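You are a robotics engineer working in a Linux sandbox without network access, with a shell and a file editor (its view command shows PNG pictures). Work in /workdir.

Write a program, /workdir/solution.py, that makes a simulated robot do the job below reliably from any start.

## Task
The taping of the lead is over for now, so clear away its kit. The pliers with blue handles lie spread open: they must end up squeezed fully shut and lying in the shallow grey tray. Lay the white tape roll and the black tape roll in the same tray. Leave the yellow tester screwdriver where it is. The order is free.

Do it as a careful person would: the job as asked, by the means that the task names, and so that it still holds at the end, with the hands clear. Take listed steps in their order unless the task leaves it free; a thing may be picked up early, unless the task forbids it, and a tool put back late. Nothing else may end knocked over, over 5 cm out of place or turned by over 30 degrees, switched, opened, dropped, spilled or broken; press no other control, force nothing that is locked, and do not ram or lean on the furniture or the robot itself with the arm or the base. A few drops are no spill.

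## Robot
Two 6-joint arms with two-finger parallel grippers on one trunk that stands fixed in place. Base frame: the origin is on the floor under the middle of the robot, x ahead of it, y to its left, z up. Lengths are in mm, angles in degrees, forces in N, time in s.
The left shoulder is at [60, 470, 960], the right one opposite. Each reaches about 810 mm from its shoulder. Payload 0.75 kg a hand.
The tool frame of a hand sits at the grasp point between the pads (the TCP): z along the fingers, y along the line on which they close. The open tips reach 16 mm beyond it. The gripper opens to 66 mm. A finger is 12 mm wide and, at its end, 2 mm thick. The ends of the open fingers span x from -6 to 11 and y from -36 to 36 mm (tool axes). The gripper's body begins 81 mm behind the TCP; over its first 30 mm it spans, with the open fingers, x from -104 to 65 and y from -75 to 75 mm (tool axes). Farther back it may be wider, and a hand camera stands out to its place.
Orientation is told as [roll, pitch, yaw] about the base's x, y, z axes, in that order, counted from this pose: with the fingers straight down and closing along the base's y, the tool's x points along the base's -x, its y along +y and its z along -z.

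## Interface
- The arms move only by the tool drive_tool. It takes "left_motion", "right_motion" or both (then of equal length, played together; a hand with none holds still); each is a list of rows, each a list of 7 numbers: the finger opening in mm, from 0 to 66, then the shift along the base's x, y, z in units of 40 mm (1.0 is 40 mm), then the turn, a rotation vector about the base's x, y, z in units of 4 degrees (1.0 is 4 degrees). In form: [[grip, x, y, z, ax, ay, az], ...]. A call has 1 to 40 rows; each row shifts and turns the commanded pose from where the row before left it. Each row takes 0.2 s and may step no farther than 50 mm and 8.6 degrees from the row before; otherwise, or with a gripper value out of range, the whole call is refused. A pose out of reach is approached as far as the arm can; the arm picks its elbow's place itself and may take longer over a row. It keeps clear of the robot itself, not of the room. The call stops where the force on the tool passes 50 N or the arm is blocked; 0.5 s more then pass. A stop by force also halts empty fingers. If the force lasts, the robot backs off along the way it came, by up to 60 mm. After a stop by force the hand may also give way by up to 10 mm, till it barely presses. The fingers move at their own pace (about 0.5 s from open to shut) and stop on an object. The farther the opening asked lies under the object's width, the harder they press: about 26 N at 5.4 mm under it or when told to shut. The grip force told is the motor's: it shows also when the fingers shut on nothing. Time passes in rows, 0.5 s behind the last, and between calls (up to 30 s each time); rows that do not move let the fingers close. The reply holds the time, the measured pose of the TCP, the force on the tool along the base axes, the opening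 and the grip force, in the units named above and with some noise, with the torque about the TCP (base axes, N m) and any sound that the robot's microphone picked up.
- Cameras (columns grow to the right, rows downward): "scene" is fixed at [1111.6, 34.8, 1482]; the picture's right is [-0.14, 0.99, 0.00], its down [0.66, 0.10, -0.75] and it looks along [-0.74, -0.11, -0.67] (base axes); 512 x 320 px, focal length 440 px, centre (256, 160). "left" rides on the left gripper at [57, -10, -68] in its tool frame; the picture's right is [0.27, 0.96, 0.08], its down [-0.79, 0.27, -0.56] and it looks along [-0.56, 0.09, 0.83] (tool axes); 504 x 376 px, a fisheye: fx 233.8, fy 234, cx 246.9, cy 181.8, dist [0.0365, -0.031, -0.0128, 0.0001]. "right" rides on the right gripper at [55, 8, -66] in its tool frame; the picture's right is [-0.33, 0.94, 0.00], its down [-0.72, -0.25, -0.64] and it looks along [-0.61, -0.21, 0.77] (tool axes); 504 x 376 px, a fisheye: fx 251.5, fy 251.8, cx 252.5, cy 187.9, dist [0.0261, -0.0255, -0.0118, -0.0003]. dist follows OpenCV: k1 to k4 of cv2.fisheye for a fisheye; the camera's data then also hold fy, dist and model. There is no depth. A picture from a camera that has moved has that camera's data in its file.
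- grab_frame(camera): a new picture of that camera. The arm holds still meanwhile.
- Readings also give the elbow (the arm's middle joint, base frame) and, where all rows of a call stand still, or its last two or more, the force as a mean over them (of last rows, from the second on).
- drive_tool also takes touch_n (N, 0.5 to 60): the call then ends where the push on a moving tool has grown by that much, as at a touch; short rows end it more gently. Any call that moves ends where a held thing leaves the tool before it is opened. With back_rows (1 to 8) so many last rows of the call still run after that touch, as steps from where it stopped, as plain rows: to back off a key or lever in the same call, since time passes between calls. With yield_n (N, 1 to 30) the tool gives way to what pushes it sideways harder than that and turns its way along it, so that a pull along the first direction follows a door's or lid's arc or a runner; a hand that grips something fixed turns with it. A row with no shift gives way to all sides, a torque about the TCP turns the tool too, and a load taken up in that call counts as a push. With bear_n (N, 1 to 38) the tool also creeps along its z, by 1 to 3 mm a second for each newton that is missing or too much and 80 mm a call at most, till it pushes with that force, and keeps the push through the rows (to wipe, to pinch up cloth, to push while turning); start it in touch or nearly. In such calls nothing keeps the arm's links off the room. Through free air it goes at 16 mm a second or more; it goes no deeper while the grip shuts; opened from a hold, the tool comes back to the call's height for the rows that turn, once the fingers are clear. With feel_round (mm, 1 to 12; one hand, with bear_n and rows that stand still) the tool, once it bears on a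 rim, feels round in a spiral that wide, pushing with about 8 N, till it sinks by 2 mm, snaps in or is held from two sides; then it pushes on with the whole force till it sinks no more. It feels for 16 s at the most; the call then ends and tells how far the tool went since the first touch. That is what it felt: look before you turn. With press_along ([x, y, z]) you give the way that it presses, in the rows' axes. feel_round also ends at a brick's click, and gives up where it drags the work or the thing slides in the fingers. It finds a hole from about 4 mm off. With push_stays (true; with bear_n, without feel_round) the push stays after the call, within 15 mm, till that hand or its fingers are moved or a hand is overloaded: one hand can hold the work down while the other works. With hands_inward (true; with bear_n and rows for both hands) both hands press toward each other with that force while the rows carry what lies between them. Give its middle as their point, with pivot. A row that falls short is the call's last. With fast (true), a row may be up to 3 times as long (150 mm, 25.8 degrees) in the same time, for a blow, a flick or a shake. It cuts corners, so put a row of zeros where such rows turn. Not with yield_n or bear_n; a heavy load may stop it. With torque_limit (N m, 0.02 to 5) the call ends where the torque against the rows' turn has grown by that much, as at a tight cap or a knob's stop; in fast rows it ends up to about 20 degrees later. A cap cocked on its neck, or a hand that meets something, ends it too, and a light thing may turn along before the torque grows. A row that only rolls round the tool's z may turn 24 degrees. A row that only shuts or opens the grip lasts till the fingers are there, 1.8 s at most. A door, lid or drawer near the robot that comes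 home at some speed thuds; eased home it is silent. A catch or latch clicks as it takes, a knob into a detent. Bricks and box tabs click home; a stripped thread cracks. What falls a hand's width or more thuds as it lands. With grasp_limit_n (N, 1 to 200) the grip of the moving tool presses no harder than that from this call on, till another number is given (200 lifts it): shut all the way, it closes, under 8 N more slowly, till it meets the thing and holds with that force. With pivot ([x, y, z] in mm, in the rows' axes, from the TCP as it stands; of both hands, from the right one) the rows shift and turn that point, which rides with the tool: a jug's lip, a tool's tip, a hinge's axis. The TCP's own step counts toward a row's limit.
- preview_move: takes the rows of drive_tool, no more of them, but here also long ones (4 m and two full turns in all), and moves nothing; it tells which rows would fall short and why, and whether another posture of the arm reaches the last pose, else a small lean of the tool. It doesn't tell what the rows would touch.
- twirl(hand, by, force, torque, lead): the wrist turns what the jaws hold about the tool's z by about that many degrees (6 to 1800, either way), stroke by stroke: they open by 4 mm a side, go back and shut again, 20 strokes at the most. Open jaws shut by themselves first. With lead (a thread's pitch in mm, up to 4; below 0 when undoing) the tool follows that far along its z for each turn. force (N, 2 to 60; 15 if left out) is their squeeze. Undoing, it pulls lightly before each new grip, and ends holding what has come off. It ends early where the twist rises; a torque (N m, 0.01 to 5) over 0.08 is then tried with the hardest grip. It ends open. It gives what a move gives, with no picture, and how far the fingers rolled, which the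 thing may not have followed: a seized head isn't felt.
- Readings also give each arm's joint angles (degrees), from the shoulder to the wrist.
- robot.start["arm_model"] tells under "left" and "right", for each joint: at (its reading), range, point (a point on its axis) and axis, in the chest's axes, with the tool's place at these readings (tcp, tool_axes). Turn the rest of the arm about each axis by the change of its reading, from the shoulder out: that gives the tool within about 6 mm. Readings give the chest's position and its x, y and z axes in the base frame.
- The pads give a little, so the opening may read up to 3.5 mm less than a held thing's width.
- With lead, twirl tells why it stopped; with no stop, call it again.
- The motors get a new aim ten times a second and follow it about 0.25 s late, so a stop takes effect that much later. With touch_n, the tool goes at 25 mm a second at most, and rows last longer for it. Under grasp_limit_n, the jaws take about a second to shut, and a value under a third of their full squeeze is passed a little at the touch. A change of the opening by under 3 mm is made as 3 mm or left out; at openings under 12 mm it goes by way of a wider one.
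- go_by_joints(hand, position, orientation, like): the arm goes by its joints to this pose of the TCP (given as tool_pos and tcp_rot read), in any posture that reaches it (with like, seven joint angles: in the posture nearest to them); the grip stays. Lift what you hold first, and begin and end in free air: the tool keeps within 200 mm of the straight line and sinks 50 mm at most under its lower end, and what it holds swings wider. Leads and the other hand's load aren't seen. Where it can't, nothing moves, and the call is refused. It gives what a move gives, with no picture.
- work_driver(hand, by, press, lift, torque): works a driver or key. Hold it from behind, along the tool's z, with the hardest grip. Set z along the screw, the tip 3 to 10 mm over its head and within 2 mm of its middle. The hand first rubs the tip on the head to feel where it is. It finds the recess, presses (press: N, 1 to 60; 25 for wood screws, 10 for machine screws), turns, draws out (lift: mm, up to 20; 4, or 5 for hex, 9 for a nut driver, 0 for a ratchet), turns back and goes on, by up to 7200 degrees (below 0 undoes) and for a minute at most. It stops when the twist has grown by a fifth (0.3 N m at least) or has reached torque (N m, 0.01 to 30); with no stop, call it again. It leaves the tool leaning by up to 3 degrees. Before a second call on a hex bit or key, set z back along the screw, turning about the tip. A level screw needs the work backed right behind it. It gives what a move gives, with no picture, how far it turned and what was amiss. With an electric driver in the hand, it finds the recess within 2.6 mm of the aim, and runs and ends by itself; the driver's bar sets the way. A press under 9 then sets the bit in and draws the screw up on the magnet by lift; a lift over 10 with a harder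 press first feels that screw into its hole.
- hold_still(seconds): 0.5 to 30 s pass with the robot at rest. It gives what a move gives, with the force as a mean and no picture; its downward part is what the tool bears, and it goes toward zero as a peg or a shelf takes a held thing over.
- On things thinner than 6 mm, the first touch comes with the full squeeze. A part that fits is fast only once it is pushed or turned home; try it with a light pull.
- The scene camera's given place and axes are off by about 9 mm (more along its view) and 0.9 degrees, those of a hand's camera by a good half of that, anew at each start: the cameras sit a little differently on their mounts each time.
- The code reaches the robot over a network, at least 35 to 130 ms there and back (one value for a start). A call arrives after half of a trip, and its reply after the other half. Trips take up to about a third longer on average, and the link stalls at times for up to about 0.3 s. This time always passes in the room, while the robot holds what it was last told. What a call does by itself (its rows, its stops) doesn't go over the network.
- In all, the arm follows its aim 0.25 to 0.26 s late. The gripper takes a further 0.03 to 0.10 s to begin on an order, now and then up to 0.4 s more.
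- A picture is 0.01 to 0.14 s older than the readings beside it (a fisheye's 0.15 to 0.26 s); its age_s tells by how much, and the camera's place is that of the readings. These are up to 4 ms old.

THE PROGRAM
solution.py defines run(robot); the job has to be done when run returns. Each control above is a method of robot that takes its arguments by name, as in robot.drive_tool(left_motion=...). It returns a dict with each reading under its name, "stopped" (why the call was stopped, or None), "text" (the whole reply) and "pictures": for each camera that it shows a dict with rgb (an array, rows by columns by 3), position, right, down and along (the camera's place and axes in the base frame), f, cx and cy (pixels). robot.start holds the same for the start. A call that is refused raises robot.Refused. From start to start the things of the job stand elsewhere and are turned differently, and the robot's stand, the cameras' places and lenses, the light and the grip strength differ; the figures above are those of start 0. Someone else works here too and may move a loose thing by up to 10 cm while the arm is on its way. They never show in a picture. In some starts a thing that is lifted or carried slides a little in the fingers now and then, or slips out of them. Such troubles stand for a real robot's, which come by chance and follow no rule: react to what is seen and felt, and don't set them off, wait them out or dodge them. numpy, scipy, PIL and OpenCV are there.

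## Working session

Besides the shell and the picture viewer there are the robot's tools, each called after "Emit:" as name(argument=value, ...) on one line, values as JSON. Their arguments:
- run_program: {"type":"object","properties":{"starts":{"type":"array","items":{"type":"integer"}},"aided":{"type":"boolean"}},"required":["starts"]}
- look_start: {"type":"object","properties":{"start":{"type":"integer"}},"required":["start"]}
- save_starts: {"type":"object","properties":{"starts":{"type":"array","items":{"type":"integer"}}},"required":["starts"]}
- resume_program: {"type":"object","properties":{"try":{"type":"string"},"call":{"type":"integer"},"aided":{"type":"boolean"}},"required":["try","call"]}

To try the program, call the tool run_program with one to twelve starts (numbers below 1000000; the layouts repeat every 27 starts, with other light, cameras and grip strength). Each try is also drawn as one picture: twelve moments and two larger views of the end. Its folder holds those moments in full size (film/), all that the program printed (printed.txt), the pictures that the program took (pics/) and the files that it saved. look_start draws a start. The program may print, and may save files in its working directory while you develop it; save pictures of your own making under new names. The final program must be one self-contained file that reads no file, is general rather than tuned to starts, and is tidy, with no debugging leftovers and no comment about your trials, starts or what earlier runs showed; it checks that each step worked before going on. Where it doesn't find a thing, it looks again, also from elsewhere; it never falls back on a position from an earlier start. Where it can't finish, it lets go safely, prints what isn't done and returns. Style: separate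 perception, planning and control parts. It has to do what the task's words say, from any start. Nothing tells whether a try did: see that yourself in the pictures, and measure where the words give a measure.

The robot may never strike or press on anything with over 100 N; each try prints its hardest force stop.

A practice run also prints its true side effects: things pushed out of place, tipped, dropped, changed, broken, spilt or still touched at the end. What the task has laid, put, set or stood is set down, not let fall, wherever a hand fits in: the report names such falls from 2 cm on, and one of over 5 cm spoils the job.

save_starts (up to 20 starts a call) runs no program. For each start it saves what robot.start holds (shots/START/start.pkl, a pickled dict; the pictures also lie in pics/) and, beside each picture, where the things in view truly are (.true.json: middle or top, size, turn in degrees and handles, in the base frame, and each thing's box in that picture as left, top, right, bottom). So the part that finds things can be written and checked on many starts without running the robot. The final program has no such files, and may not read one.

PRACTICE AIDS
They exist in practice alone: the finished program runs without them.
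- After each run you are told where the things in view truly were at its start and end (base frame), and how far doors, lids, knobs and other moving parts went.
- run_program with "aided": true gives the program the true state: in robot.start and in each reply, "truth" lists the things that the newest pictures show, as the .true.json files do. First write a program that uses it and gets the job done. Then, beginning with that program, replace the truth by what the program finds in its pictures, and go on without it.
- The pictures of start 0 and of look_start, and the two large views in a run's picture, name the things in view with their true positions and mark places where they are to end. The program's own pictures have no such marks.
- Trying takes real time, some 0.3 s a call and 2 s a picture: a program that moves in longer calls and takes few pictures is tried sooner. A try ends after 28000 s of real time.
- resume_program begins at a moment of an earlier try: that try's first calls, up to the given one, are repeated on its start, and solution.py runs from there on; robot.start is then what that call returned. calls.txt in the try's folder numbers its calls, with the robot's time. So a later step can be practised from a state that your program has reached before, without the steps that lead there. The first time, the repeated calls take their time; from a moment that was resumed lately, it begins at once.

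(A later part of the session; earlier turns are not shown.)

Emit:
run_program(starts=[1,2,3], aided=true)

```text
start 1: the program ran to its end; ended at 310 s after 229 calls; force stops 0; side effects: none; picture: runs/009_start1/film.png
truly, at the start (base frame, mm): pliers handle middle [479.0, -352.0, 692.0], turned to 25.0 degrees (shut 0.0, open 32.0); combination pliers middle [439.0, -373.0, 692.0], turned -67.0 degrees; bench tray top [341.0, -64.0, 688.0], turned 96.0 degrees; insulating tape roll middle [366.0, 147.0, 693.0], turned 16.0 degrees; insulating tape roll middle [427.0, 254.0, 693.0], turned 114.0 degrees; bench tray middle [341.0, -64.0, 695.0], turned 96.0 degrees; light bulb middle [565.0, 158.0, 711.0], turned -121.0 degrees; hand lamp holder middle [612.0, 124.0, 704.0], turned -121.0 degrees; socket one switch middle [494.0, 339.0, 746.0], turned to -22.0 degrees (shut -22.0, open 22.0); socket two switch middle [490.0, 422.0, 746.0], turned to -22.0 degrees (shut -22.0, open 22.0); hand lamp lead middle [751.0, -20.0, 689.0]
truly, at the end (base frame, mm): pliers handle middle [335.0, -58.0, 695.0], turned to 0.0 degrees (shut 0.0, open 32.0); combination pliers middle [343.0, -78.0, 695.0], turned 40.0 degrees; bench tray top [345.0, -61.0, 688.0], turned 96.0 degrees; insulating tape roll middle [298.0, -24.0, 696.0], turned -24.0 degrees; insulating tape roll middle [409.0, -102.0, 696.0], turned -40.0 degrees; socket two switch middle [490.0, 422.0, 746.0], turned to -22.0 degrees (shut -22.0, open 22.0); socket one switch middle [494.0, 339.0, 746.0], turned to -22.0 degrees (shut -22.0, open 22.0)
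truly, parts that move: pliers handle turns from 0 (shut) to 32 (open) degrees: 25 at the start, -0 to 25 on the way, 0 at the end; socket one switch turns from -22 (shut) to 22 (open) degrees: -22 at the start, -22 to -22 on the way, -22 at the end; socket two switch turns from -22 (shut) to 22 (open) degrees: -22 at the start, -22 to -22 on the way, -22 at the end; battery tester slider slides from 0 (shut) to 12 (open) mm: -0 at the start, -0 to -0 on the way, -0 at the end; bulb holder switch turns from -22 (shut) to 22 (open) degrees: -22 at the start, -22 to -22 on the way, -22 at the end; main breaker turns from -32 (shut) to 32 (open) degrees: 32 at the start, 32 to 32 on the way, 32 at the end; bare copper core turns from 0 (shut) to 360 (open) degrees: 0 at the start, 0 to 0 on the way, 0 at the end
The shut pliers and both rolls lie in the tray.
t 309.8 looks 41

start 2: the program ran to its end; ended at 222 s after 163 calls; force stops 0; side effects: none; picture: runs/009_start2/film.png
truly, at the start (base frame, mm): pliers handle middle [443.0, -228.0, 818.0], turned to 25.0 degrees (shut 0.0, open 32.0); combination pliers middle [444.0, -276.0, 818.0], turned -3.0 degrees; bench tray top [430.0, 36.0, 814.0], turned -97.0 degrees; insulating tape roll middle [360.0, 314.0, 819.0], turned 22.0 degrees; insulating tape roll middle [535.0, 267.0, 819.0], turned 64.0 degrees; bench tray middle [430.0, 36.0, 822.0], turned -97.0 degrees; light bulb middle [678.0, 230.0, 838.0], turned -129.0 degrees; hand lamp holder middle [723.0, 187.0, 831.0], turned -129.0 degrees
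truly, at the end (base frame, mm): pliers handle middle [436.0, 10.0, 821.0], turned to 0.0 degrees (shut 0.0, open 32.0); combination pliers middle [433.0, -13.0, 821.0], turned 12.0 degrees; bench tray top [431.0, 36.0, 814.0], turned -97.0 degrees; insulating tape roll middle [368.0, 87.0, 823.0], turned -11.0 degrees; insulating tape roll middle [438.0, 79.0, 823.0], turned 42.0 degrees; battery tester slider middle [444.0, 719.0, 839.0], slid to 0.0 (shut 0.0, open 13.0); battery tester middle [473.0, 752.0, 825.0], turned -96.0 degrees; socket one switch middle [630.0, 433.0, 883.0], turned to -22.0 degrees (shut -22.0, open 22.0); socket two switch middle [639.0, 521.0, 883.0], turned to -22.0 degrees (shut -22.0, open 22.0)
truly, parts that move: pliers handle turns from 0 (shut) to 32 (open) degrees: 25 at the start, -0 to 25 on the way, 0 at the end; socket one switch turns from -22 (shut) to 22 (open) degrees: -22 at the start, -22 to -22 on the way, -22 at the end; battery tester slider slides from 0 (shut) to 13 (open) mm: 0 at the start, 0 to 0 on the way, 0 at the end; socket two switch turns from -22 (shut) to 22 (open) degrees: -22 at the start, -22 to -22 on the way, -22 at the end; bulb holder switch turns from -22 (shut) to 22 (open) degrees: -22 at the start, -22 to -22 on the way, -22 at the end
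The shut pliers and both rolls lie in the tray.
t 221.8 looks 28

start 3: the program ran to its end; ended at 555 s after 282 calls; force stops 0; side effects: none; picture: runs/009_start3/film.png
truly, at the start (base frame, mm): pliers handle middle [369.0, -440.0, 862.0], turned to 25.0 degrees (shut 0.0, open 32.0); combination pliers middle [322.0, -424.0, 862.0], turned -113.0 degrees; bench tray top [502.0, -140.0, 858.0], turned -88.0 degrees; insulating tape roll middle [288.0, 18.0, 863.0], turned -128.0 degrees; insulating tape roll middle [457.0, 184.0, 863.0], turned 29.0 degrees; bench tray middle [502.0, -140.0, 866.0], turned -88.0 degrees; light bulb middle [639.0, 73.0, 883.0], turned -127.0 degrees; socket one switch middle [581.0, 278.0, 930.0], turned to -22.0 degrees (shut -22.0, open 22.0); hand lamp holder middle [686.0, 30.0, 875.0], turned -127.0 degrees
truly, at the end (base frame, mm): pliers handle middle [491.0, -121.0, 865.0], turned to 0.0 degrees (shut 0.0, open 32.0); combination pliers middle [497.0, -145.0, 865.0], turned 34.0 degrees; bench tray top [506.0, -121.0, 858.0], turned -91.0 degrees; insulating tape roll middle [429.0, -96.0, 867.0], turned 58.0 degrees; insulating tape roll middle [311.0, 13.0, 863.0], turned 23.0 degrees; battery tester slider middle [379.0, 563.0, 884.0], slid to 0.0 (shut 0.0, open 13.0); battery tester middle [407.0, 597.0, 869.0], turned -93.0 degrees; socket two switch middle [587.0, 368.0, 930.0], turned to -22.0 degrees (shut -22.0, open 22.0); blackened bulb middle [671.0, 464.0, 994.0], turned -93.0 degrees; main breaker middle [638.0, 578.0, 934.0], turned to 32.0 degrees (shut -32.0, open 32.0); socket one switch middle [581.0, 278.0, 930.0], turned to -22.0 degrees (shut -22.0, open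 22.0)
truly, parts that move: pliers handle turns from 0 (shut) to 32 (open) degrees: 25 at the start, -0 to 25 on the way, 0 at the end; socket one switch turns from -22 (shut) to 22 (open) degrees: -22 at the start, -22 to -22 on the way, -22 at the end; battery tester slider slides from 0 (shut) to 13 (open) mm: 0 at the start, 0 to 0 on the way, 0 at the end; bulb holder switch turns from -22 (shut) to 22 (open) degrees: -22 at the start, -22 to -22 on the way, -22 at the end; socket two switch turns from -22 (shut) to 22 (open) degrees: -22 at the start, -22 to -22 on the way, -22 at the end; main breaker turns from -32 (shut) to 32 (open) degrees: 32 at the start, 32 to 32 on the way, 32 at the end
black roll: no longer where it was seen
black roll: no longer where it was seen
black roll: no longer where it was seen
black roll: no longer where it was seen
black roll: no longer where it was seen
black roll: no longer where it was seen
Not done: black roll
t 554.6 looks 69
```

View /workdir/runs/009_start1/film.png

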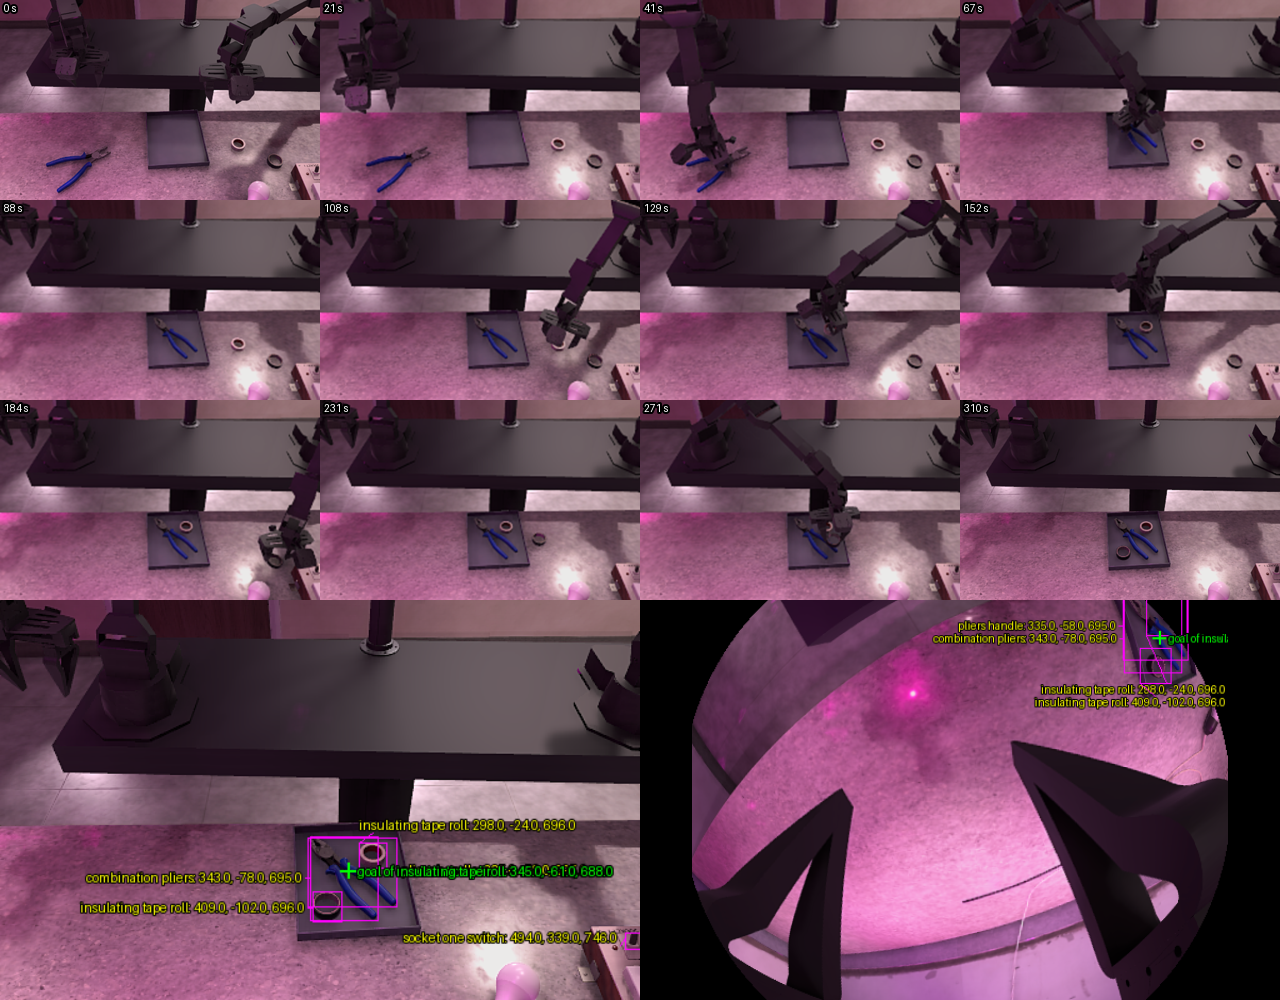

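```bash
cd /workdir && grep -v '      \.' runs/009_start3/log.txt | cut -c1-260 | head -150
```

```text
   0.0 find_tray  [ 290.5 -152.1  796.6] 550.0 -> <tray [501.9 -99.2 796.6] y2.6 [274.6 230.8] sc0.86 n4> 1.3s
  13.0 LOOK#0 right [ 472.3 -171.2 1014.7] bench 796.6~66.1 [0. 0. 0.] 0.2s now25.0 pliers[322.0, -424.0, 862.0]y-113.0t0 roll[288.0, 18.0, 863.0]y-128.0t0 roll[457.0, 184.0, 863.0]y29.0t0 tray[502.0, -140.0, 866.0]y-88.0t0
  15.1 LOOK#1 right [ 427.8 -115.  1024.5] bench 855.2~4.0 [-2.2 -0.8 -0.3] 0.3s now25.0 pliers[322.0, -424.0, 862.0]y-113.0t0 roll[288.0, 18.0, 863.0]y-128.0t0 roll[457.0, 184.0, 863.0]y29.0t0 tray[502.0, -140.0, 866.0]y-88.0t0
  15.1 find_tray  [501.9 -99.2 855.2] 150.0 -> <tray [ 500.3 -137.9  855.2] y2.8 [250.4 206.8] sc0.79 n4> 0.7s
  15.1 fit_tray -> <tray [ 500.4 -137.9  855.2] y2.9 [250. 207.] sc0.81 n4> 0.1s
  15.1 find_thing  pliers [ 500.4 -137.9  855.2] 480.0 -> (<pliers [ 342.6 -419.   855.2] y259.3 l[0. 0.] s1.088 24.6 sc0.98> <pliers [ 342.7 -419.   855.2] y259.3 l[0. 0.] s1.088 24.6 sc0.98> <pliers [ 342.7 -419.   855.2] y259.3 l[0. 0.] s1.088 24.5 sc0.98>)
  22.6 LOOK#2 right [ 299.8 -455.  1094. ] bench 855.2~10.9 [-2.2 -0.8 -0.3] 0.2s now25.0 pliers[322.0, -424.0, 862.0]y-113.0t0 roll[288.0, 18.0, 863.0]y-128.0t0 roll[457.0, 184.0, 863.0]y29.0t0 tray[502.0, -140.0, 866.0]y-88.0t0
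  22.6 fit_tray -> <tray [ 500.7 -137.4  855.2] y3.0 [250. 207.] sc0.00 n1> 0.1s
  22.6 find_thing  pliers [ 342.6 -419.   855.2] 150.0 -> (<pliers [ 350.3 -412.6  855.2] y259.7 l[0. 0.] s1.076 25.2 sc0.98> <pliers [ 350.3 -412.6  855.2] y259.7 l[0. 0.] s1.076 25.2 sc0.98> <pliers [ 350.3 -412.6  855.2] y259.7 l[0. 0.] s1.076 25.2 sc0.98>)
  22.6 fit_thing  -> <pliers [ 350.3 -412.6  855.2] y259.7 l[0. 0.] s1.076 25.2 sc0.98> 0.1s
  25.9 LOOK#3 right [ 315.7 -388.3 1021. ] bench 854.3~4.0 [-2.7 -0.2  0.5] 0.3s now25.0 pliers[322.0, -424.0, 862.0]y-113.0t0 roll[288.0, 18.0, 863.0]y-128.0t0 roll[457.0, 184.0, 863.0]y29.0t0 tray[502.0, -140.0, 866.0]y-88.0t0
  25.9 fit_tray -> <tray [ 500.  -136.4  854.3] y3.2 [250. 207.] sc0.78 n2> 0.1s
  25.9 fit_thing  -> <pliers [ 344.9 -413.3  854.3] y260.1 l[0. 0.] s1.082 24.9 sc0.98> 0.1s
  25.9 locate  pliers -> right 3.3s
  25.9 plan_transfer right  -> <plan 9.9 right <hold [ 5.9  0.  14.9] [-0.  0. 25.]> py260.1395925209524 <pliers [ 518.9 -153.3  857.3] y148.2 l[0. 0.] s1.082 0.0 sc0.98> True> 0.2s
  25.9 plan_transfer left  -> <plan inf left None py0.0 <pliers [ 344.9 -413.3  854.3] y260.1 l[0. 0.] s1.082 24.9 sc0.98> True> 0.1s
  35.2 LOOK#4 right [ 343.6 -419.7  949.7] bench 856.4~2.9 [-1.4  1.5  1.6] 0.4s now25.0 pliers[322.0, -424.0, 862.0]y-113.0t0 roll[288.0, 18.0, 863.0]y-128.0t0 roll[457.0, 184.0, 863.0]y29.0t0 tray[502.0, -140.0, 866.0]y-88.0t0
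  35.2 fit_thing  -> <pliers [ 347.2 -416.2  856.4] y260.1 l[0. 0.] s1.085 25.0 sc0.98> 0.1s
  37.4 LOOK#5 right [ 345.2 -421.1  902. ] bench 856.0~2.0 [-1.   1.5  1.7] 0.4s now25.0 pliers[322.0, -424.0, 862.0]y-113.0t0 roll[288.0, 18.0, 863.0]y-128.0t0 roll[457.0, 184.0, 863.0]y29.0t0 tray[502.0, -140.0, 866.0]y-88.0t0
  37.4 fit_thing  -> <pliers [ 347.2 -417.1  856. ] y260.1 l[0. 0.] s1.087 25.3 sc0.98> 0.1s
  47.5 lower right [ 346.2 -423.   870.9]  -> 1.5 0.0s
  48.8 LOOK#6 right [ 345.6 -423.6  872.1] bench 855.5~1.5 [-1.   1.6  1.7] 0.4s now-0.0 pliers[334.0, -419.0, 862.0]y-105.0t0 roll[288.0, 18.0, 863.0]y-128.0t0 roll[457.0, 184.0, 863.0]y29.0t0 tray[502.0, -140.0, 866.0]y-88.0t0
  48.8 fit_thing  -> <pliers [ 349.6 -407.7  855.5] y255.6 l[0. 0.] s1.093 0.5 sc0.96> 0.1s
  48.8 grip  right pliers -> <pliers [ 349.6 -407.7  855.5] y255.6 l[0. 0.] s1.093 0.5 sc0.96> 0.5s
  51.1 LOOK#7 right [ 343.6 -424.3  911. ] bench 855.0~2.2 [-1.   1.4  1.6] 0.4s now-0.0 pliers[333.0, -421.0, 901.0]y-106.0t1 roll[288.0, 18.0, 863.0]y-128.0t0 roll[457.0, 184.0, 863.0]y29.0t0 tray[502.0, -140.0, 866.0]y-88.0t0
  51.1 fit_thing  -> <pliers [ 347.1 -408.7  895.3] y-104.9 l[1.2 2.5] s1.093 0.4 sc0.96> 0.1s
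  51.1 fit_tray -> <tray [ 500.  -136.4  855. ] y3.2 [250. 207.] sc0.00 n0> 0.0s
  51.1 renew_goal right  -> <pliers [ 518.9 -153.3  858. ] y148.2 l[0. 0.] s1.093 0.0 sc0.98> 0.1s
  59.6 LOOK#8 right [ 412.6 -379.3  909.5] bench 851.8~2.1 [-2.1  0.3  1.4] 0.3s now-0.0 pliers[412.0, -387.0, 899.0]y-27.0t24 roll[288.0, 18.0, 863.0]y-128.0t0 roll[457.0, 184.0, 863.0]y29.0t0 tray[502.0, -140.0, 866.0]y-88.0t0
  59.6 fit_thing  -> <pliers [ 405.7 -373.7  889.8] y-24.5 l[ -9.1 -23.3] s1.093 0.1 sc0.95> 0.2s
  59.6 fit_tray -> <tray [ 499.9 -135.7  851.8] y3.3 [250. 207.] sc0.00 n1> 0.1s
  59.6 renew_goal right  -> <pliers [ 483.  -155.3  854.8] y38.2 l[0. 0.] s1.093 0.0 sc0.98> 0.1s
  64.1 LOOK#9 right [ 466.9 -278.1  908.8] bench 851.4~2.1 [-2.2 -0.1  1.2] 0.3s now-0.0 pliers[471.0, -286.0, 898.0]y5.0t23 roll[288.0, 18.0, 863.0]y-128.0t0 roll[457.0, 184.0, 863.0]y29.0t0 tray[502.0, -140.0, 866.0]y-88.0t0
  64.1 fit_thing  -> <pliers [ 458.4 -275.9  887.5] y8.1 l[ 10.8 -20.7] s1.093 0.9 sc0.95> 0.2s
  64.1 fit_tray -> <tray [ 502.6 -138.1  851.4] y3.3 [250. 207.] sc0.00 n1> 0.1s
  64.1 renew_goal right  -> <pliers [ 483.  -155.3  854.4] y38.2 l[0. 0.] s1.093 0.0 sc0.98> 0.1s
  68.3 LOOK#10 right [ 491.2 -153.7  911.2] bench 851.4~5.4 [-2.2 -0.1  1.2] 0.3s now-0.0 pliers[499.0, -158.0, 900.0]y37.0t12 roll[288.0, 18.0, 863.0]y-128.0t0 roll[457.0, 184.0, 863.0]y29.0t0 tray[505.0, -120.0, 866.0]y-91.0t0
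  68.3 fit_thing  -> <pliers [ 482.8 -156.4  890.6] y39.6 l[12.5 -1.3] s1.093 1.1 sc0.96> 0.1s
  68.3 fit_tray -> <tray [ 503.1 -121.8  851.4] y1.0 [250. 207.] sc0.52 n3> 0.1s
  68.3 find_tray  [ 500.  -136.4  851.4] 150.0 [250. 207.] -> None 0.1s
  68.3 renew_goal right  -> <pliers [ 485.5 -146.1  854.4] y36.0 l[0. 0.] s1.093 0.0 sc0.98> 0.1s
  70.5 LOOK#11 right [ 492.7 -142.8  913.5] bench 851.4~5.7 [-2.2 -0.1  1.2] 0.3s now-0.0 pliers[500.0, -147.0, 902.0]y33.0t12 roll[288.0, 18.0, 863.0]y-128.0t0 roll[457.0, 184.0, 863.0]y29.0t0 tray[505.0, -120.0, 866.0]y-91.0t0
  70.5 fit_thing  -> <pliers [ 483.7 -144.8  893.7] y36.0 l[12.8 -1.4] s1.093 1.3 sc0.96> 0.1s
  70.5 fit_tray -> <tray [ 506.1 -118.6  851.4] y0.4 [250. 207.] sc0.60 n2> 0.1s
  70.5 renew_goal right  -> <pliers [ 482.3 -142.8  854.4] y35.4 l[0. 0.] s1.093 0.0 sc0.98> 0.1s
  72.1 carry  -> (<hold [ 8.4 -3.7 19.8] [4.1 9.2 0.3]> <pliers [ 482.3 -142.8  854.4] y35.4 l[0. 0.] s1.093 0.0 sc0.98>) 3.8s
  81.8 lower right [ 491.3 -140.9  874.1]  -> 5.2 0.0s
  88.5 LOOK#12 right [ 469.2 -146.2 1023.1] bench 851.4~7.7 [-2.2 -0.1  1.2] 0.3s now-0.0 pliers[497.0, -145.0, 865.0]y34.0t0 roll[288.0, 18.0, 863.0]y-128.0t0 roll[457.0, 184.0, 863.0]y29.0t0 tray[506.0, -121.0, 866.0]y-91.0t0
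  88.5 fit_tray -> <tray [ 503.7 -118.2  851.4] y0.7 [250. 207.] sc0.79 n4> 0.1s
  88.5 fit_thing  -> <pliers [ 478.3 -144.1  854.4] y36.4 l[0. 0.] s1.108 -0.3 sc0.97> 0.1s
  88.5 check_tray  right -> None 0.5s
  88.5 stow  pliers -> None 9.6s
  88.5 find_thing  white roll [ 503.7 -118.2  851.4] 480.0 -> (<white roll [282.9  25.5 851.4] y0.0 l[0. 0.] s1.006 0.0 sc0.92>) 0.8s
 102.2 LOOK#13 left [ 229.9   38.1 1070.7] bench 852.1~5.2 [-1.6  4.4 -2.1] 0.3s now-0.0 pliers[497.0, -145.0, 865.0]y34.0t0 roll[288.0, 18.0, 863.0]y-128.0t0 roll[457.0, 184.0, 863.0]y29.0t0 tray[506.0, -121.0, 866.0]y-91.0t0
 102.2 fit_tray -> <tray [ 501.7 -123.2  852.1] y-1.6 [250. 207.] sc0.76 n3> 0.1s
 102.2 find_thing  white roll [282.9  25.5 852.1] 150.0 -> (<white roll [288.2   8.  852.1] y0.0 l[0. 0.] s1.019 0.0 sc0.95>) 0.7s
 102.2 fit_thing  -> <white roll [288.2   8.  852.1] y0.0 l[0. 0.] s1.019 0.0 sc0.95> 0.0s
 105.3 LOOK#14 left [ 303.3   48.3 1021.6] bench 853.7~4.2 [-1.5  4.4 -1.6] 0.4s now-0.0 pliers[497.0, -145.0, 865.0]y34.0t0 roll[288.0, 18.0, 863.0]y-128.0t0 roll[457.0, 184.0, 863.0]y29.0t0 tray[506.0, -121.0, 866.0]y-91.0t0
 105.3 fit_tray -> <tray [ 500.7 -126.   853.7] y-2.0 [250. 207.] sc0.82 n4> 0.1s
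 105.3 fit_thing  -> <white roll [288.3  10.3 853.7] y0.0 l[0. 0.] s1.018 0.0 sc0.94> 0.0s
 105.3 locate  white roll -> left 2.4s
 105.3 plan_transfer left  -> <plan 8.1 left <hold [-2.3  0.  17.7] [ -0.   0. -30.]> py220.0 <white roll [442.5 -75.9 856.7] y298.0 l[0. 0.] s1.018 0.0 sc0.94> True> 0.1s
 105.3 plan_transfer right  -> <plan 2.4 right <hold [ 2.5  0.  16. ] [-0.  0.  0.]> py170.0 <white roll [423.6 -99.2 856.7] y-2.0 l[0. 0.] s1.018 0.0 sc0.94> True> 0.1s
 119.3 LOOK#15 right [ 282.8  -65.1 1075.7] bench 854.2~4.9 [-1.8 -1.5 -0.9] 0.3s now-0.0 pliers[497.0, -145.0, 865.0]y34.0t0 roll[288.0, 18.0, 863.0]y-128.0t0 roll[457.0, 184.0, 863.0]y29.0t0 tray[506.0, -121.0, 866.0]y-91.0t0
 119.3 fit_tray -> <tray [ 501.3 -121.1  854.2] y-1.0 [250. 207.] sc0.81 n4> 0.1s
 119.3 fit_thing  -> <white roll [287.5   9.1 854.2] y0.0 l[0. 0.] s1.400 0.0 sc0.00> 0.1s
 119.3 find_thing  white roll [288.3  10.3 854.2] 150.0 -> (<white roll [285.   20.8 854.2] y0.0 l[0. 0.] s1.005 0.0 sc0.93>) 0.7s
 119.3 fit_thing  -> <white roll [285.   20.8 854.2] y0.0 l[0. 0.] s1.005 0.0 sc0.93> 0.0s
 122.6 LOOK#16 right [ 241.6    7.6 1024.3] bench 855.4~4.0 [-1.8 -1.8 -1. ] 0.3s now-0.0 pliers[497.0, -145.0, 865.0]y34.0t0 roll[288.0, 18.0, 863.0]y-128.0t0 roll[457.0, 184.0, 863.0]y29.0t0 tray[506.0, -121.0, 866.0]y-91.0t0
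 122.6 fit_tray -> <tray [ 501.5 -120.1  855.4] y-1.4 [250. 207.] sc0.62 n3> 0.1s
 122.6 fit_thing  -> <white roll [285.6  19.4 855.4] y0.0 l[0. 0.] s1.020 0.0 sc0.94> 0.0s
 130.5 LOOK#17 right [281.6  13.7 943.5] bench 857.5~2.6 [-1.7 -2.2 -0.8] 0.4s now-0.0 pliers[497.0, -145.0, 865.0]y34.0t0 roll[288.0, 18.0, 863.0]y-128.0t0 roll[457.0, 184.0, 863.0]y29.0t0 tray[506.0, -121.0, 866.0]y-91.0t0
 130.5 fit_thing  -> <white roll [285.7  19.8 857.5] y0.0 l[0. 0.] s1.024 0.0 sc0.92> 0.0s
 135.7 LOOK#18 right [282.8  19.8 903.1] bench 858.4~1.8 [-1.8 -2.1 -0.7] 0.4s now-0.0 pliers[497.0, -145.0, 865.0]y34.0t0 roll[288.0, 18.0, 863.0]y-128.0t0 roll[457.0, 184.0, 863.0]y29.0t0 tray[506.0, -121.0, 866.0]y-91.0t0
 135.7 fit_thing  -> <white roll [285.   20.3 858.4] y0.0 l[0. 0.] s1.022 0.0 sc0.91> 0.0s
 145.6 lower right [282.5  20.7 874.4]  -> -0.2 0.0s
 147.0 grip  right white roll -> <white roll [285.   20.3 858.4] y0.0 l[0. 0.] s1.022 0.0 sc0.91> 0.0s
 150.1 LOOK#19 right [282.9  21.5 917.2] bench 859.7~2.0 [-1.8 -2.1 -0.7] 0.4s now-0.0 pliers[497.0, -145.0, 865.0]y34.0t0 roll[288.0, 19.0, 907.0]y-128.0t0 roll[457.0, 184.0, 863.0]y29.0t0 tray[506.0, -121.0, 866.0]y-91.0t0
 150.1 fit_thing  -> <white roll [294.1  17.5 909.8] y169.7 l[-2.5  0.7] s1.022 0.0 sc0.50> 0.1s
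 150.1 fit_tray -> <tray [ 501.5 -120.1  859.7] y-1.4 [250. 207.] sc0.00 n0> 0.0s
 150.1 renew_goal right  -> <white roll [424.1 -94.1 862.7] y-1.4 l[0. 0.] s1.022 0.0 sc0.94> 0.0s
 156.2 LOOK#20 right [335.3 -14.4 915.9] bench 860.4~2.0 [-1.9 -1.8 -0.9] 0.4s now-0.0 pliers[497.0, -145.0, 865.0]y34.0t0 roll[339.0, -20.0, 905.0]y172.0t1 roll[457.0, 184.0, 863.0]y29.0t0 tray[506.0, -121.0, 866.0]y-91.0t0
 156.2 fit_thing  -> <white roll [338.2 -24.1 906.2] y112.4 l[  2.5 -15.2] s1.022 0.0 sc0.00> 0.1s
 156.2 fit_tray -> <tray [ 498.7 -120.4  860.4] y-1.3 [250. 207.] sc0.00 n1> 0.1s
 156.2 renew_goal right  -> <white roll [424.1 -94.1 863.4] y-1.4 l[0. 0.] s1.022 0.0 sc0.94> 0.0s
 162.5 LOOK#21 right [382.7 -53.5 916.6] bench 860.4~6.1 [-1.9 -1.8 -0.9] 0.3s now-0.0 pliers[497.0, -145.0, 865.0]y34.0t0 roll[382.0, -58.0, 907.0]y116.0t1 roll[457.0, 184.0, 863.0]y29.0t0 tray[506.0, -121.0, 866.0]y-91.0t0
 162.5 fit_thing  -> <white roll [379.3 -56.1 901.5] y55.7 l[2.  3.5] s1.022 0.0 sc0.66> 0.1s
 162.5 fit_tray -> <tray [ 508.3 -121.4  860.4] y-1.5 [250. 207.] sc0.00 n1> 0.1s
 162.5 renew_goal right  -> <white roll [424.1 -94.1 863.4] y-1.4 l[0. 0.] s1.022 0.0 sc0.94> 0.0s
 169.7 LOOK#22 right [428.4 -94.8 917.4] bench 860.4~10.3 [-1.9 -1.8 -0.9] 0.3s now-0.0 pliers[497.0, -145.0, 865.0]y34.0t0 roll[426.0, -96.0, 908.0]y58.0t1 roll[457.0, 184.0, 863.0]y29.0t0 tray[506.0, -121.0, 866.0]y-91.0t0
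 169.7 fit_thing  -> <white roll [424.1 -94.8 902. ] y-1.7 l[-0.4  1.2] s1.022 0.0 sc0.84> 0.0s
 169.7 fit_tray -> <tray [ 503.7 -119.9  860.4] y-1.8 [250. 207.] sc0.76 n4> 0.1s
 169.7 renew_goal right  -> <white roll [426.4 -93.5 863.4] y-1.8 l[0. 0.] s1.022 0.0 sc0.94> 0.0s
 171.2 carry  -> (<hold [ 4.3  0.1 15.4] [-0.2  0.1 -0.1]> <white roll [426.4 -93.5 863.4] y-1.8 l[0. 0.] s1.022 0.0 sc0.94>) 2.4s
 183.8 lower right [430.7 -93.5 878.8]  -> -2.5 0.0s
 192.5 LOOK#23 right [ 459.3 -153.7 1034.4] bench 860.4~14.3 [-1.9 -1.8 -0.9] 0.3s now0.0 pliers[497.0, -145.0, 865.0]y34.0t0 roll[429.0, -96.0, 867.0]y58.0t0 roll[457.0, 184.0, 863.0]y29.0t0 tray[506.0, -121.0, 866.0]y-91.0t0
 192.5 fit_tray -> <tray [ 505.8 -118.8  860.4] y-1.2 [250. 207.] sc0.78 n4> 0.1s
 192.5 fit_thing  -> <pliers [ 481.6 -144.2  863.4] y34.3 l[0. 0.] s1.087 -0.4 sc0.98> 0.1s
 192.5 fit_thing  -> <white roll [430.7 -95.4 863.4] y-1.2 l[0. 0.] s0.996 0.0 sc0.95> 0.0s
 192.5 check_tray  right -> None 0.5s
 192.5 stow  white roll -> None 8.5s
 192.5 find_thing  black roll [ 505.8 -118.8  853.7] 480.0 -> (<black roll [457.1 190.2 853.7] y0.0 l[0. 0.] s0.953 0.0 sc0.76> <black roll [384.5 -10.  853.7] y0.0 l[0. 0.] s0.986 0.0 sc0.37> <black roll [ 405.5 -224.2  853.7] y0.0 l[0. 0.] s1.127 0.0 sc0.35>
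 204.5 LOOK#24 left [ 395.5  186.2 1073.1] bench 852.1~5.2 [-2.9  4.2 -1.3] 0.5s now0.0 pliers[497.0, -145.0, 865.0]y34.0t0 roll[429.0, -96.0, 867.0]y58.0t0 roll[457.0, 184.0, 863.0]y29.0t0 tray[506.0, -121.0, 866.0]y-91.0t0
 204.5 fit_tray -> <tray [ 505.9 -119.8  852.1] y-1.4 [250. 207.] sc0.73 n2> 0.1s
 204.5 find_thing  black roll [457.1 190.2 852.1] 150.0 -> (<black roll [458.2 179.6 852.1] y0.0 l[0. 0.] s1.039 0.0 sc0.75> <black roll [586.7 125.6 852.1] y0.0 l[0. 0.] s0.929 0.0 sc0.37>) 0.3s
 204.5 fit_thing  -> <black roll [458.2 179.6 852.1] y0.0 l[0. 0.] s1.039 0.0 sc0.75> 0.0s
 207.2 LOOK#25 left [ 446.8  224.4 1024.9] bench 852.4~4.3 [-3.4  3.9 -0.7] 0.5s now0.0 pliers[497.0, -145.0, 865.0]y34.0t0 roll[429.0, -96.0, 867.0]y58.0t0 roll[457.0, 184.0, 863.0]y29.0t0 tray[506.0, -121.0, 866.0]y-91.0t0
 207.2 fit_tray -> <tray [ 506.5 -120.4  852.4] y-1.3 [250. 207.] sc0.00 n1> 0.1s
 207.2 fit_thing  -> <black roll [457.4 180.1 852.4] y0.0 l[0. 0.] s1.053 0.0 sc0.76> 0.0s
 207.2 locate  black roll -> left 2.4s
 207.2 plan_transfer left  -> <plan 19.5 left <hold [-3.5  0.  17.2] [ -0.   0. -40.]> py60.0 <black roll [483.3 -59.3 855.4] y268.6 l[0. 0.] s1.053 0.0 sc0.76> True> 0.0s
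 207.2 plan_transfer right  -> <plan inf right None py0.0 <black roll [457.4 180.1 852.4] y0.0 l[0. 0.] s1.053 0.0 sc0.76> True> 0.0s
 211.8 LOOK#26 left [ 294.8   17.8 1018.6] bench 849.9~4.2 [-1.4  4.8 -0.6] 0.5s now0.0 pliers[497.0, -145.0, 865.0]y34.0t0 roll[429.0, -96.0, 867.0]y58.0t0 roll[457.0, 184.0, 863.0]y29.0t0 tray[506.0, -121.0, 866.0]y-91.0t0
 211.8 fit_tray -> <tray [ 504.1 -123.3  849.9] y-1.1 [250. 207.] sc0.79 n4> 0.1s
 214.1 LOOK#27 left [ 361.2   55.4 1015.9] bench 850.7~4.1 [-1.9  4.6 -0.4] 0.5s now0.0 pliers[497.0, -145.0, 865.0]y34.0t0 roll[429.0, -96.0, 867.0]y58.0t0 roll[457.0, 184.0, 863.0]y29.0t0 tray[506.0, -121.0, 866.0]y-91.0t0
 214.1 fit_tray -> <tray [ 504.5 -123.2  850.7] y-0.7 [250. 207.] sc0.90 n3> 0.1s
 214.1 plan_transfer left  -> <plan 2.1 left <hold [ 2.5  0.  16. ] [-0.  0.  0.]> py320.0 <black roll [312.9   4.4 850.7] y315.0 l[0. 0.] s1.053 0.0 sc0.76> True> 0.1s
 214.1 plan_transfer right  -> <plan 5.0 right <hold [ 0.4  0.  17.4] [ -0.   0. -15.]> py120.0 <black roll [ 557.8 -183.9  853.7] y74.3 l[0. 0.] s1.053 0.0 sc0.76> True> 0.1s
 214.1 plan_relay left right  -> <plan 7.2 left <hold [ 2.5  0.  16. ] [-0.  0.  0.]> py320.0 <black roll [312.9   4.4 850.7] y315.0 l[0. 0.] s1.053 0.0 sc0.76> False> 0.2s
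 219.8 LOOK#28 left [458.7 179.1 948.6] bench 851.2~2.9 [-3.1  3.9  0.3] 0.5s now0.0 pliers[497.0, -145.0, 865.0]y34.0t0 roll[429.0, -96.0, 867.0]y58.0t0 roll[457.0, 184.0, 863.0]y29.0t0 tray[506.0, -121.0, 866.0]y-91.0t0
 219.8 fit_thing  -> <black roll [457.5 178.7 851.2] y0.0 l[0. 0.] s1.070 0.0 sc0.74> 0.0s
 223.1 LOOK#29 left [460.  176.2 896.9] bench 852.6~2.0 [-3.1  3.9  0.7] 0.4s now0.0 pliers[497.0, -145.0, 865.0]y34.0t0 roll[429.0, -96.0, 867.0]y58.0t0 roll[457.0, 184.0, 863.0]y29.0t0 tray[506.0, -121.0, 866.0]y-91.0t0
 223.1 fit_thing  -> <black roll [457.3 178.6 852.6] y0.0 l[0. 0.] s1.066 0.0 sc0.72> 0.1s
 233.1 lower left [459.2 177.  868.6]  -> 0.6 0.0s
 234.5 grip  left black roll -> <black roll [457.3 178.6 852.6] y0.0 l[0. 0.] s1.066 0.0 sc0.72> 0.0s
 237.3 LOOK#30 left [457.7 178.  908.1] bench 850.9~2.2 [-3.2  3.8  0.8] 0.4s now0.0 pliers[497.0, -145.0, 865.0]y34.0t0 roll[429.0, -96.0, 867.0]y58.0t0 roll[455.0, 185.0, 902.0]y28.0t0 tray[506.0, -121.0, 866.0]y-91.0t0
 237.3 fit_thing  -> <black roll [456.8 178.9 889.8] y-40.0 l[-0.8 -0.9] s1.066 0.0 sc0.75> 0.1s
 237.3 fit_tray -> <tray [ 504.5 -123.2  850.9] y-0.7 [250. 207.] sc0.00 n0> 0.0s
 241.8 LOOK#31 left [397.8  85.2 909.3] bench 850.8~2.3 [-2.5  4.3  0.7] 0.4s now0.0 pliers[497.0, -145.0, 865.0]y34.0t0 roll[429.0, -96.0, 867.0]y58.0t0 roll[396.0, 94.0, 904.0]y25.0t1 tray[506.0, -121.0, 866.0]y-91.0t0
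 241.8 fit_thing  -> <black roll [396.7  86.1 891.3] y-43.0 l[-0.7 -0.2] s1.066 0.0 sc0.77> 0.1s
 241.8 fit_tray -> <tray [ 506.  -124.   850.8] y-0.8 [250. 207.] sc0.83 n2> 0.1s
 245.7 LOOK#32 left [316.    3.6 911.1] bench 850.0~2.3 [-1.7  4.4  0.5] 0.4s now0.0 pliers[497.0, -145.0, 865.0]y34.0t0 roll[429.0, -96.0, 867.0]y58.0t0 roll[315.0, 13.0, 906.0]y23.0t2 tray[506.0, -121.0, 866.0]y-91.0t0
 245.7 fit_thing  -> <black roll [316.3   4.1 892.1] y-45.2 l[-2.3 -1.7] s1.066 0.0 sc0.78> 0.1s
 245.7 fit_tray -> <tray [ 504.9 -124.9  850. ] y-1.1 [250. 207.] sc0.68 n2> 0.1s
 247.2 carry  -> (<hold [ 0.1 -0.5 19. ] [-0.   0.7  1.5]> <black roll [312.9   4.4 850.7] y315.0 l[0. 0.] s1.066 0.0 sc0.76>) 1.8s
 260.7 lower left [312.7   4.  869. ]  -> -0.7 0.0s
 264.3 stow  black roll -> None 7.4s
 268.6 LOOK#33 left [ 255.3   50.9 1086.8] bench 850.2~5.4 [-1.1  4.4 -1. ] 0.4s now0.0 pliers[497.0, -145.0, 865.0]y34.0t0 roll[429.0, -96.0, 867.0]y58.0t0 roll[311.0, 13.0, 863.0]y23.0t0 tray[506.0, -121.0, 866.0]y-91.0t0
 268.6 fit_tray -> <tray [ 505.5 -123.9  850.2] y-1.0 [250. 207.] sc0.79 n4> 0.1s
 268.6 fit_thing  -> <black roll [313.1   4.3 850.2] y315.0 l[0. 0.] s1.050 0.0 sc0.78> 0.0s
 271.2 LOOK#34 left [ 326.1   46.6 1017.3] bench 850.7~4.2 [-1.5  4.9 -0.9] 0.5s now0.0 pliers[497.0, -145.0, 865.0]y34.0t0 roll[429.0, -96.0, 867.0]y58.0t0 roll[311.0, 13.0, 863.0]y23.0t0 tray[506.0, -121.0, 866.0]y-91.0t0
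 271.2 fit_tray -> <tray [ 504.2 -124.3  850.7] y-1.2 [250. 207.] sc0.86 n4> 0.1s
 271.2 fit_thing  -> <black roll [310.6   5.  850.7] y315.0 l[0. 0.] s1.057 0.0 sc0.73> 0.1s
 271.2 locate  black roll -> left 1.2s
 271.2 plan_transfer left  -> <plan 19.4 left <hold [-2.8  0.  17.5] [ -0.   0. -35.]> py230.0 <black roll [481.4 -63.8 853.7] y268.8 l[0. 0.] s1.057 0.0 sc0.73> True> 0.1s
 271.2 plan_transfer right  -> <plan 4.7 right <hold [-0.4  0.  17.7] [ -0.   0. -20.]> py120.0 <black roll [ 569.1 -179.6  853.7] y73.8 l[0. 0.] s1.057 0.0 sc0.73> True> 0.1s
 285.1 LOOK#35 right [ 307.2  -66.7 1074.7] bench 854.8~4.9 [-2.5 -1.1 -0.5] 0.4s now0.0 pliers[497.0, -145.0, 865.0]y34.0t0 roll[429.0, -96.0, 867.0]y58.0t0 roll[311.0, 13.0, 863.0]y23.0t0 tray[506.0, -121.0, 866.0]y-91.0t0
 285.1 fit_tray -> <tray [ 502.  -121.   854.8] y-0.6 [250. 207.] sc0.79 n4> 0.1s
 285.1 fit_thing  -> <black roll [310.   10.4 854.8] y315.0 l[0. 0.] s0.930 0.0 sc0.50> 0.1s
 285.1 find_thing  black roll [310.6   5.  854.8] 150.0 -> (<black roll [306.5  13.1 854.8] y0.0 l[0. 0.] s1.053 0.0 sc0.72> <black roll [193.8 -76.7 854.8] y0.0 l[0. 0.] s1.098 0.0 sc0.43>) 0.7s
```

```bash
cd /workdir && cat > dev/lg.sh <<'E'
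#!/bin/sh
# lg.sh RUN from to : condensed log
awk -v a=${2:-0} -v b=${3:-99999} '$1>=a && $1<=b' /workdir/runs/$1/log.txt | grep -v '      \.' | grep -v 'fit_tray' | sed -e 's/ l\[0. 0.\]//g' -e 's/\([0-9]\)\.0\([],t ]\)/\1\2/g' -e 's/ [0-9.]*s$//' -e 's/  */ /g' | cut -c1-${W:-200}
E
chmod +x dev/lg.sh; W=110 dev/lg.sh 009_start3 285 370
```

```text
 285.1 LOOK#35 right [ 307.2 -66.7 1074.7] bench 854.8~4.9 [-2.5 -1.1 -0.5] 0.4s now0 pliers[497, -145, 865]y3
 285.1 fit_thing -> <black roll [310. 10.4 854.8] y315 s0.930 0 sc0.50>
 285.1 find_thing black roll [310.6 5. 854.8] 150 -> (<black roll [306.5 13.1 854.8] y0 s1.053 0 sc0.72> <blac
 285.1 fit_thing -> <black roll [306.5 13.1 854.8] y0 s1.053 0 sc0.72>
 288.4 LOOK#36 right [ 257.3 -10.1 1025.6] bench 856.0~4 [-2.1 -1.5 -0.6] 0.4s now0 pliers[497, -145, 865]y34t
 288.4 fit_thing -> <black roll [308.1 13.7 856. ] y0 s1.051 0 sc0.79>
 294.4 LOOK#37 right [309.8 12.9 954.2] bench 859.3~2.4 [-2.4 -0.9 -0.1] 0.5s now0 pliers[497, -145, 865]y34t0
 294.4 fit_thing -> <black roll [310.2 14.2 859.3] y0 s1.078 0 sc0.71>
 298.8 LOOK#38 right [310.1 15.1 906.9] bench 859.5~1.5 [-2.2 -1. -0. ] 0.4s now0 pliers[497, -145, 865]y34t0 
 298.8 fit_thing -> <black roll [311.4 14.9 859.5] y0 s1.072 0 sc0.00>
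 298.8 find_thing black roll [310.2 14.2 859.5] 150 -> ()
 298.8 stow SETBACK no longer where it was seen
 316.7 LOOK#39 left [ 248.7 47.1 1070.4] bench 850.1~5.2 [-1. 4.9 -1.1] 0.5s now0 pliers[497, -145, 865]y34t0 
 316.7 fit_thing -> <black roll [310.5 13.8 850.1] y0 s1.082 0 sc0.08>
 316.7 find_thing black roll [310.2 14.2 850.1] 150 -> (<black roll [311.5 4.4 850.1] y0 s1.047 0 sc0.80> <bla
 316.7 fit_thing -> <black roll [311.5 4.4 850.1] y0 s1.047 0 sc0.80>
 319.8 LOOK#40 left [ 322.4 47.1 1019.8] bench 850.7~4.2 [-1.3 4.8 -0.9] 0.5s now0 pliers[497, -145, 865]y34t0
 319.8 fit_thing -> <black roll [311. 5.3 850.7] y0 s1.056 0 sc0.73>
 319.8 locate black roll -> left
 319.8 plan_transfer left -> <plan 30 left <hold [-2.8 0. 17.5] [ -0. 0. -35.]> py230 <black roll [481. -62.8 
 319.8 plan_transfer right -> <plan 4.2 right <hold [ 0.4 0. 17.4] [ -0. 0. -15.]> py130 <black roll [ 568.7 -
 333.7 LOOK#41 right [ 308.4 -66.6 1075.3] bench 858.3~4.9 [-1.5 -1.7 -1. ] 0.4s now0 pliers[497, -145, 865]y3
 333.7 fit_thing -> <black roll [312.3 12.4 858.3] y0 s0.916 0 sc0.51>
 333.7 find_thing black roll [311. 5.3 858.3] 150 -> (<black roll [308.8 14.9 858.3] y0 s1.044 0 sc0.70> <blac
 333.7 fit_thing -> <black roll [308.8 14.9 858.3] y0 s1.044 0 sc0.70>
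 337.1 LOOK#42 right [ 259. -10.5 1029.1] bench 856.4~4 [-1.7 -1.6 -1. ] 0.5s now0 pliers[497, -145, 865]y34t0
 337.1 fit_thing -> <black roll [308.2 14.7 856.4] y0 s1.050 0 sc0.80>
 343.7 LOOK#43 right [307.6 14. 950.1] bench 858.8~2.4 [-2.2 -1.4 -0.8] 0.5s now0 pliers[497, -145, 865]y34t0 
 343.7 fit_thing -> <black roll [309.7 14.8 858.8] y0 s1.081 0 sc0.67>
 348.1 LOOK#44 right [309.3 14. 905.6] bench 859.0~1.6 [-2.1 -1.4 -0.6] 0.4s now0 pliers[497, -145, 865]y34t0 
 348.1 fit_thing -> <black roll [310. 14.9 859. ] y0 s1.069 0 sc0.00>
 348.1 find_thing black roll [309.7 14.8 859. ] 150 -> ()
 348.1 stow SETBACK no longer where it was seen
 366.2 LOOK#45 left [ 248.3 46.6 1074.6] bench 850.1~5.2 [-0.9 4.9 -1.2] 0.4s now0 pliers[497, -145, 865]y34t0
 366.2 fit_thing -> <black roll [309.8 14.1 850.1] y0 s1.079 0 sc0.07>
 366.2 find_thing black roll [309.7 14.8 850.1] 150 -> (<black roll [311.3 4.5 850.1] y0 s1.051 0 sc0.79> <bla
 366.2 fit_thing -> <black roll [311.3 4.5 850.1] y0 s1.051 0 sc0.79>
 369.2 LOOK#46 left [ 322.3 47.1 1019.5] bench 850.5~4.2 [-1.6 4.9 -1. ] 0.5s now0 pliers[497, -145, 865]y34t0
 369.2 fit_thing -> <black roll [310.7 4.7 850.5] y0 s1.060 0 sc0.73>
 369.2 locate black roll -> left
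 369.2 plan_transfer left -> <plan 30.6 left <hold [-2.8 0. 17.5] [ -0. 0. -35.]> py230 <black roll [480.4 -63
 369.2 plan_transfer right -> <plan 4.3 right <hold [ 0.4 0. 17.4] [ -0. 0. -15.]> py130 <black roll [ 567.8 -
```

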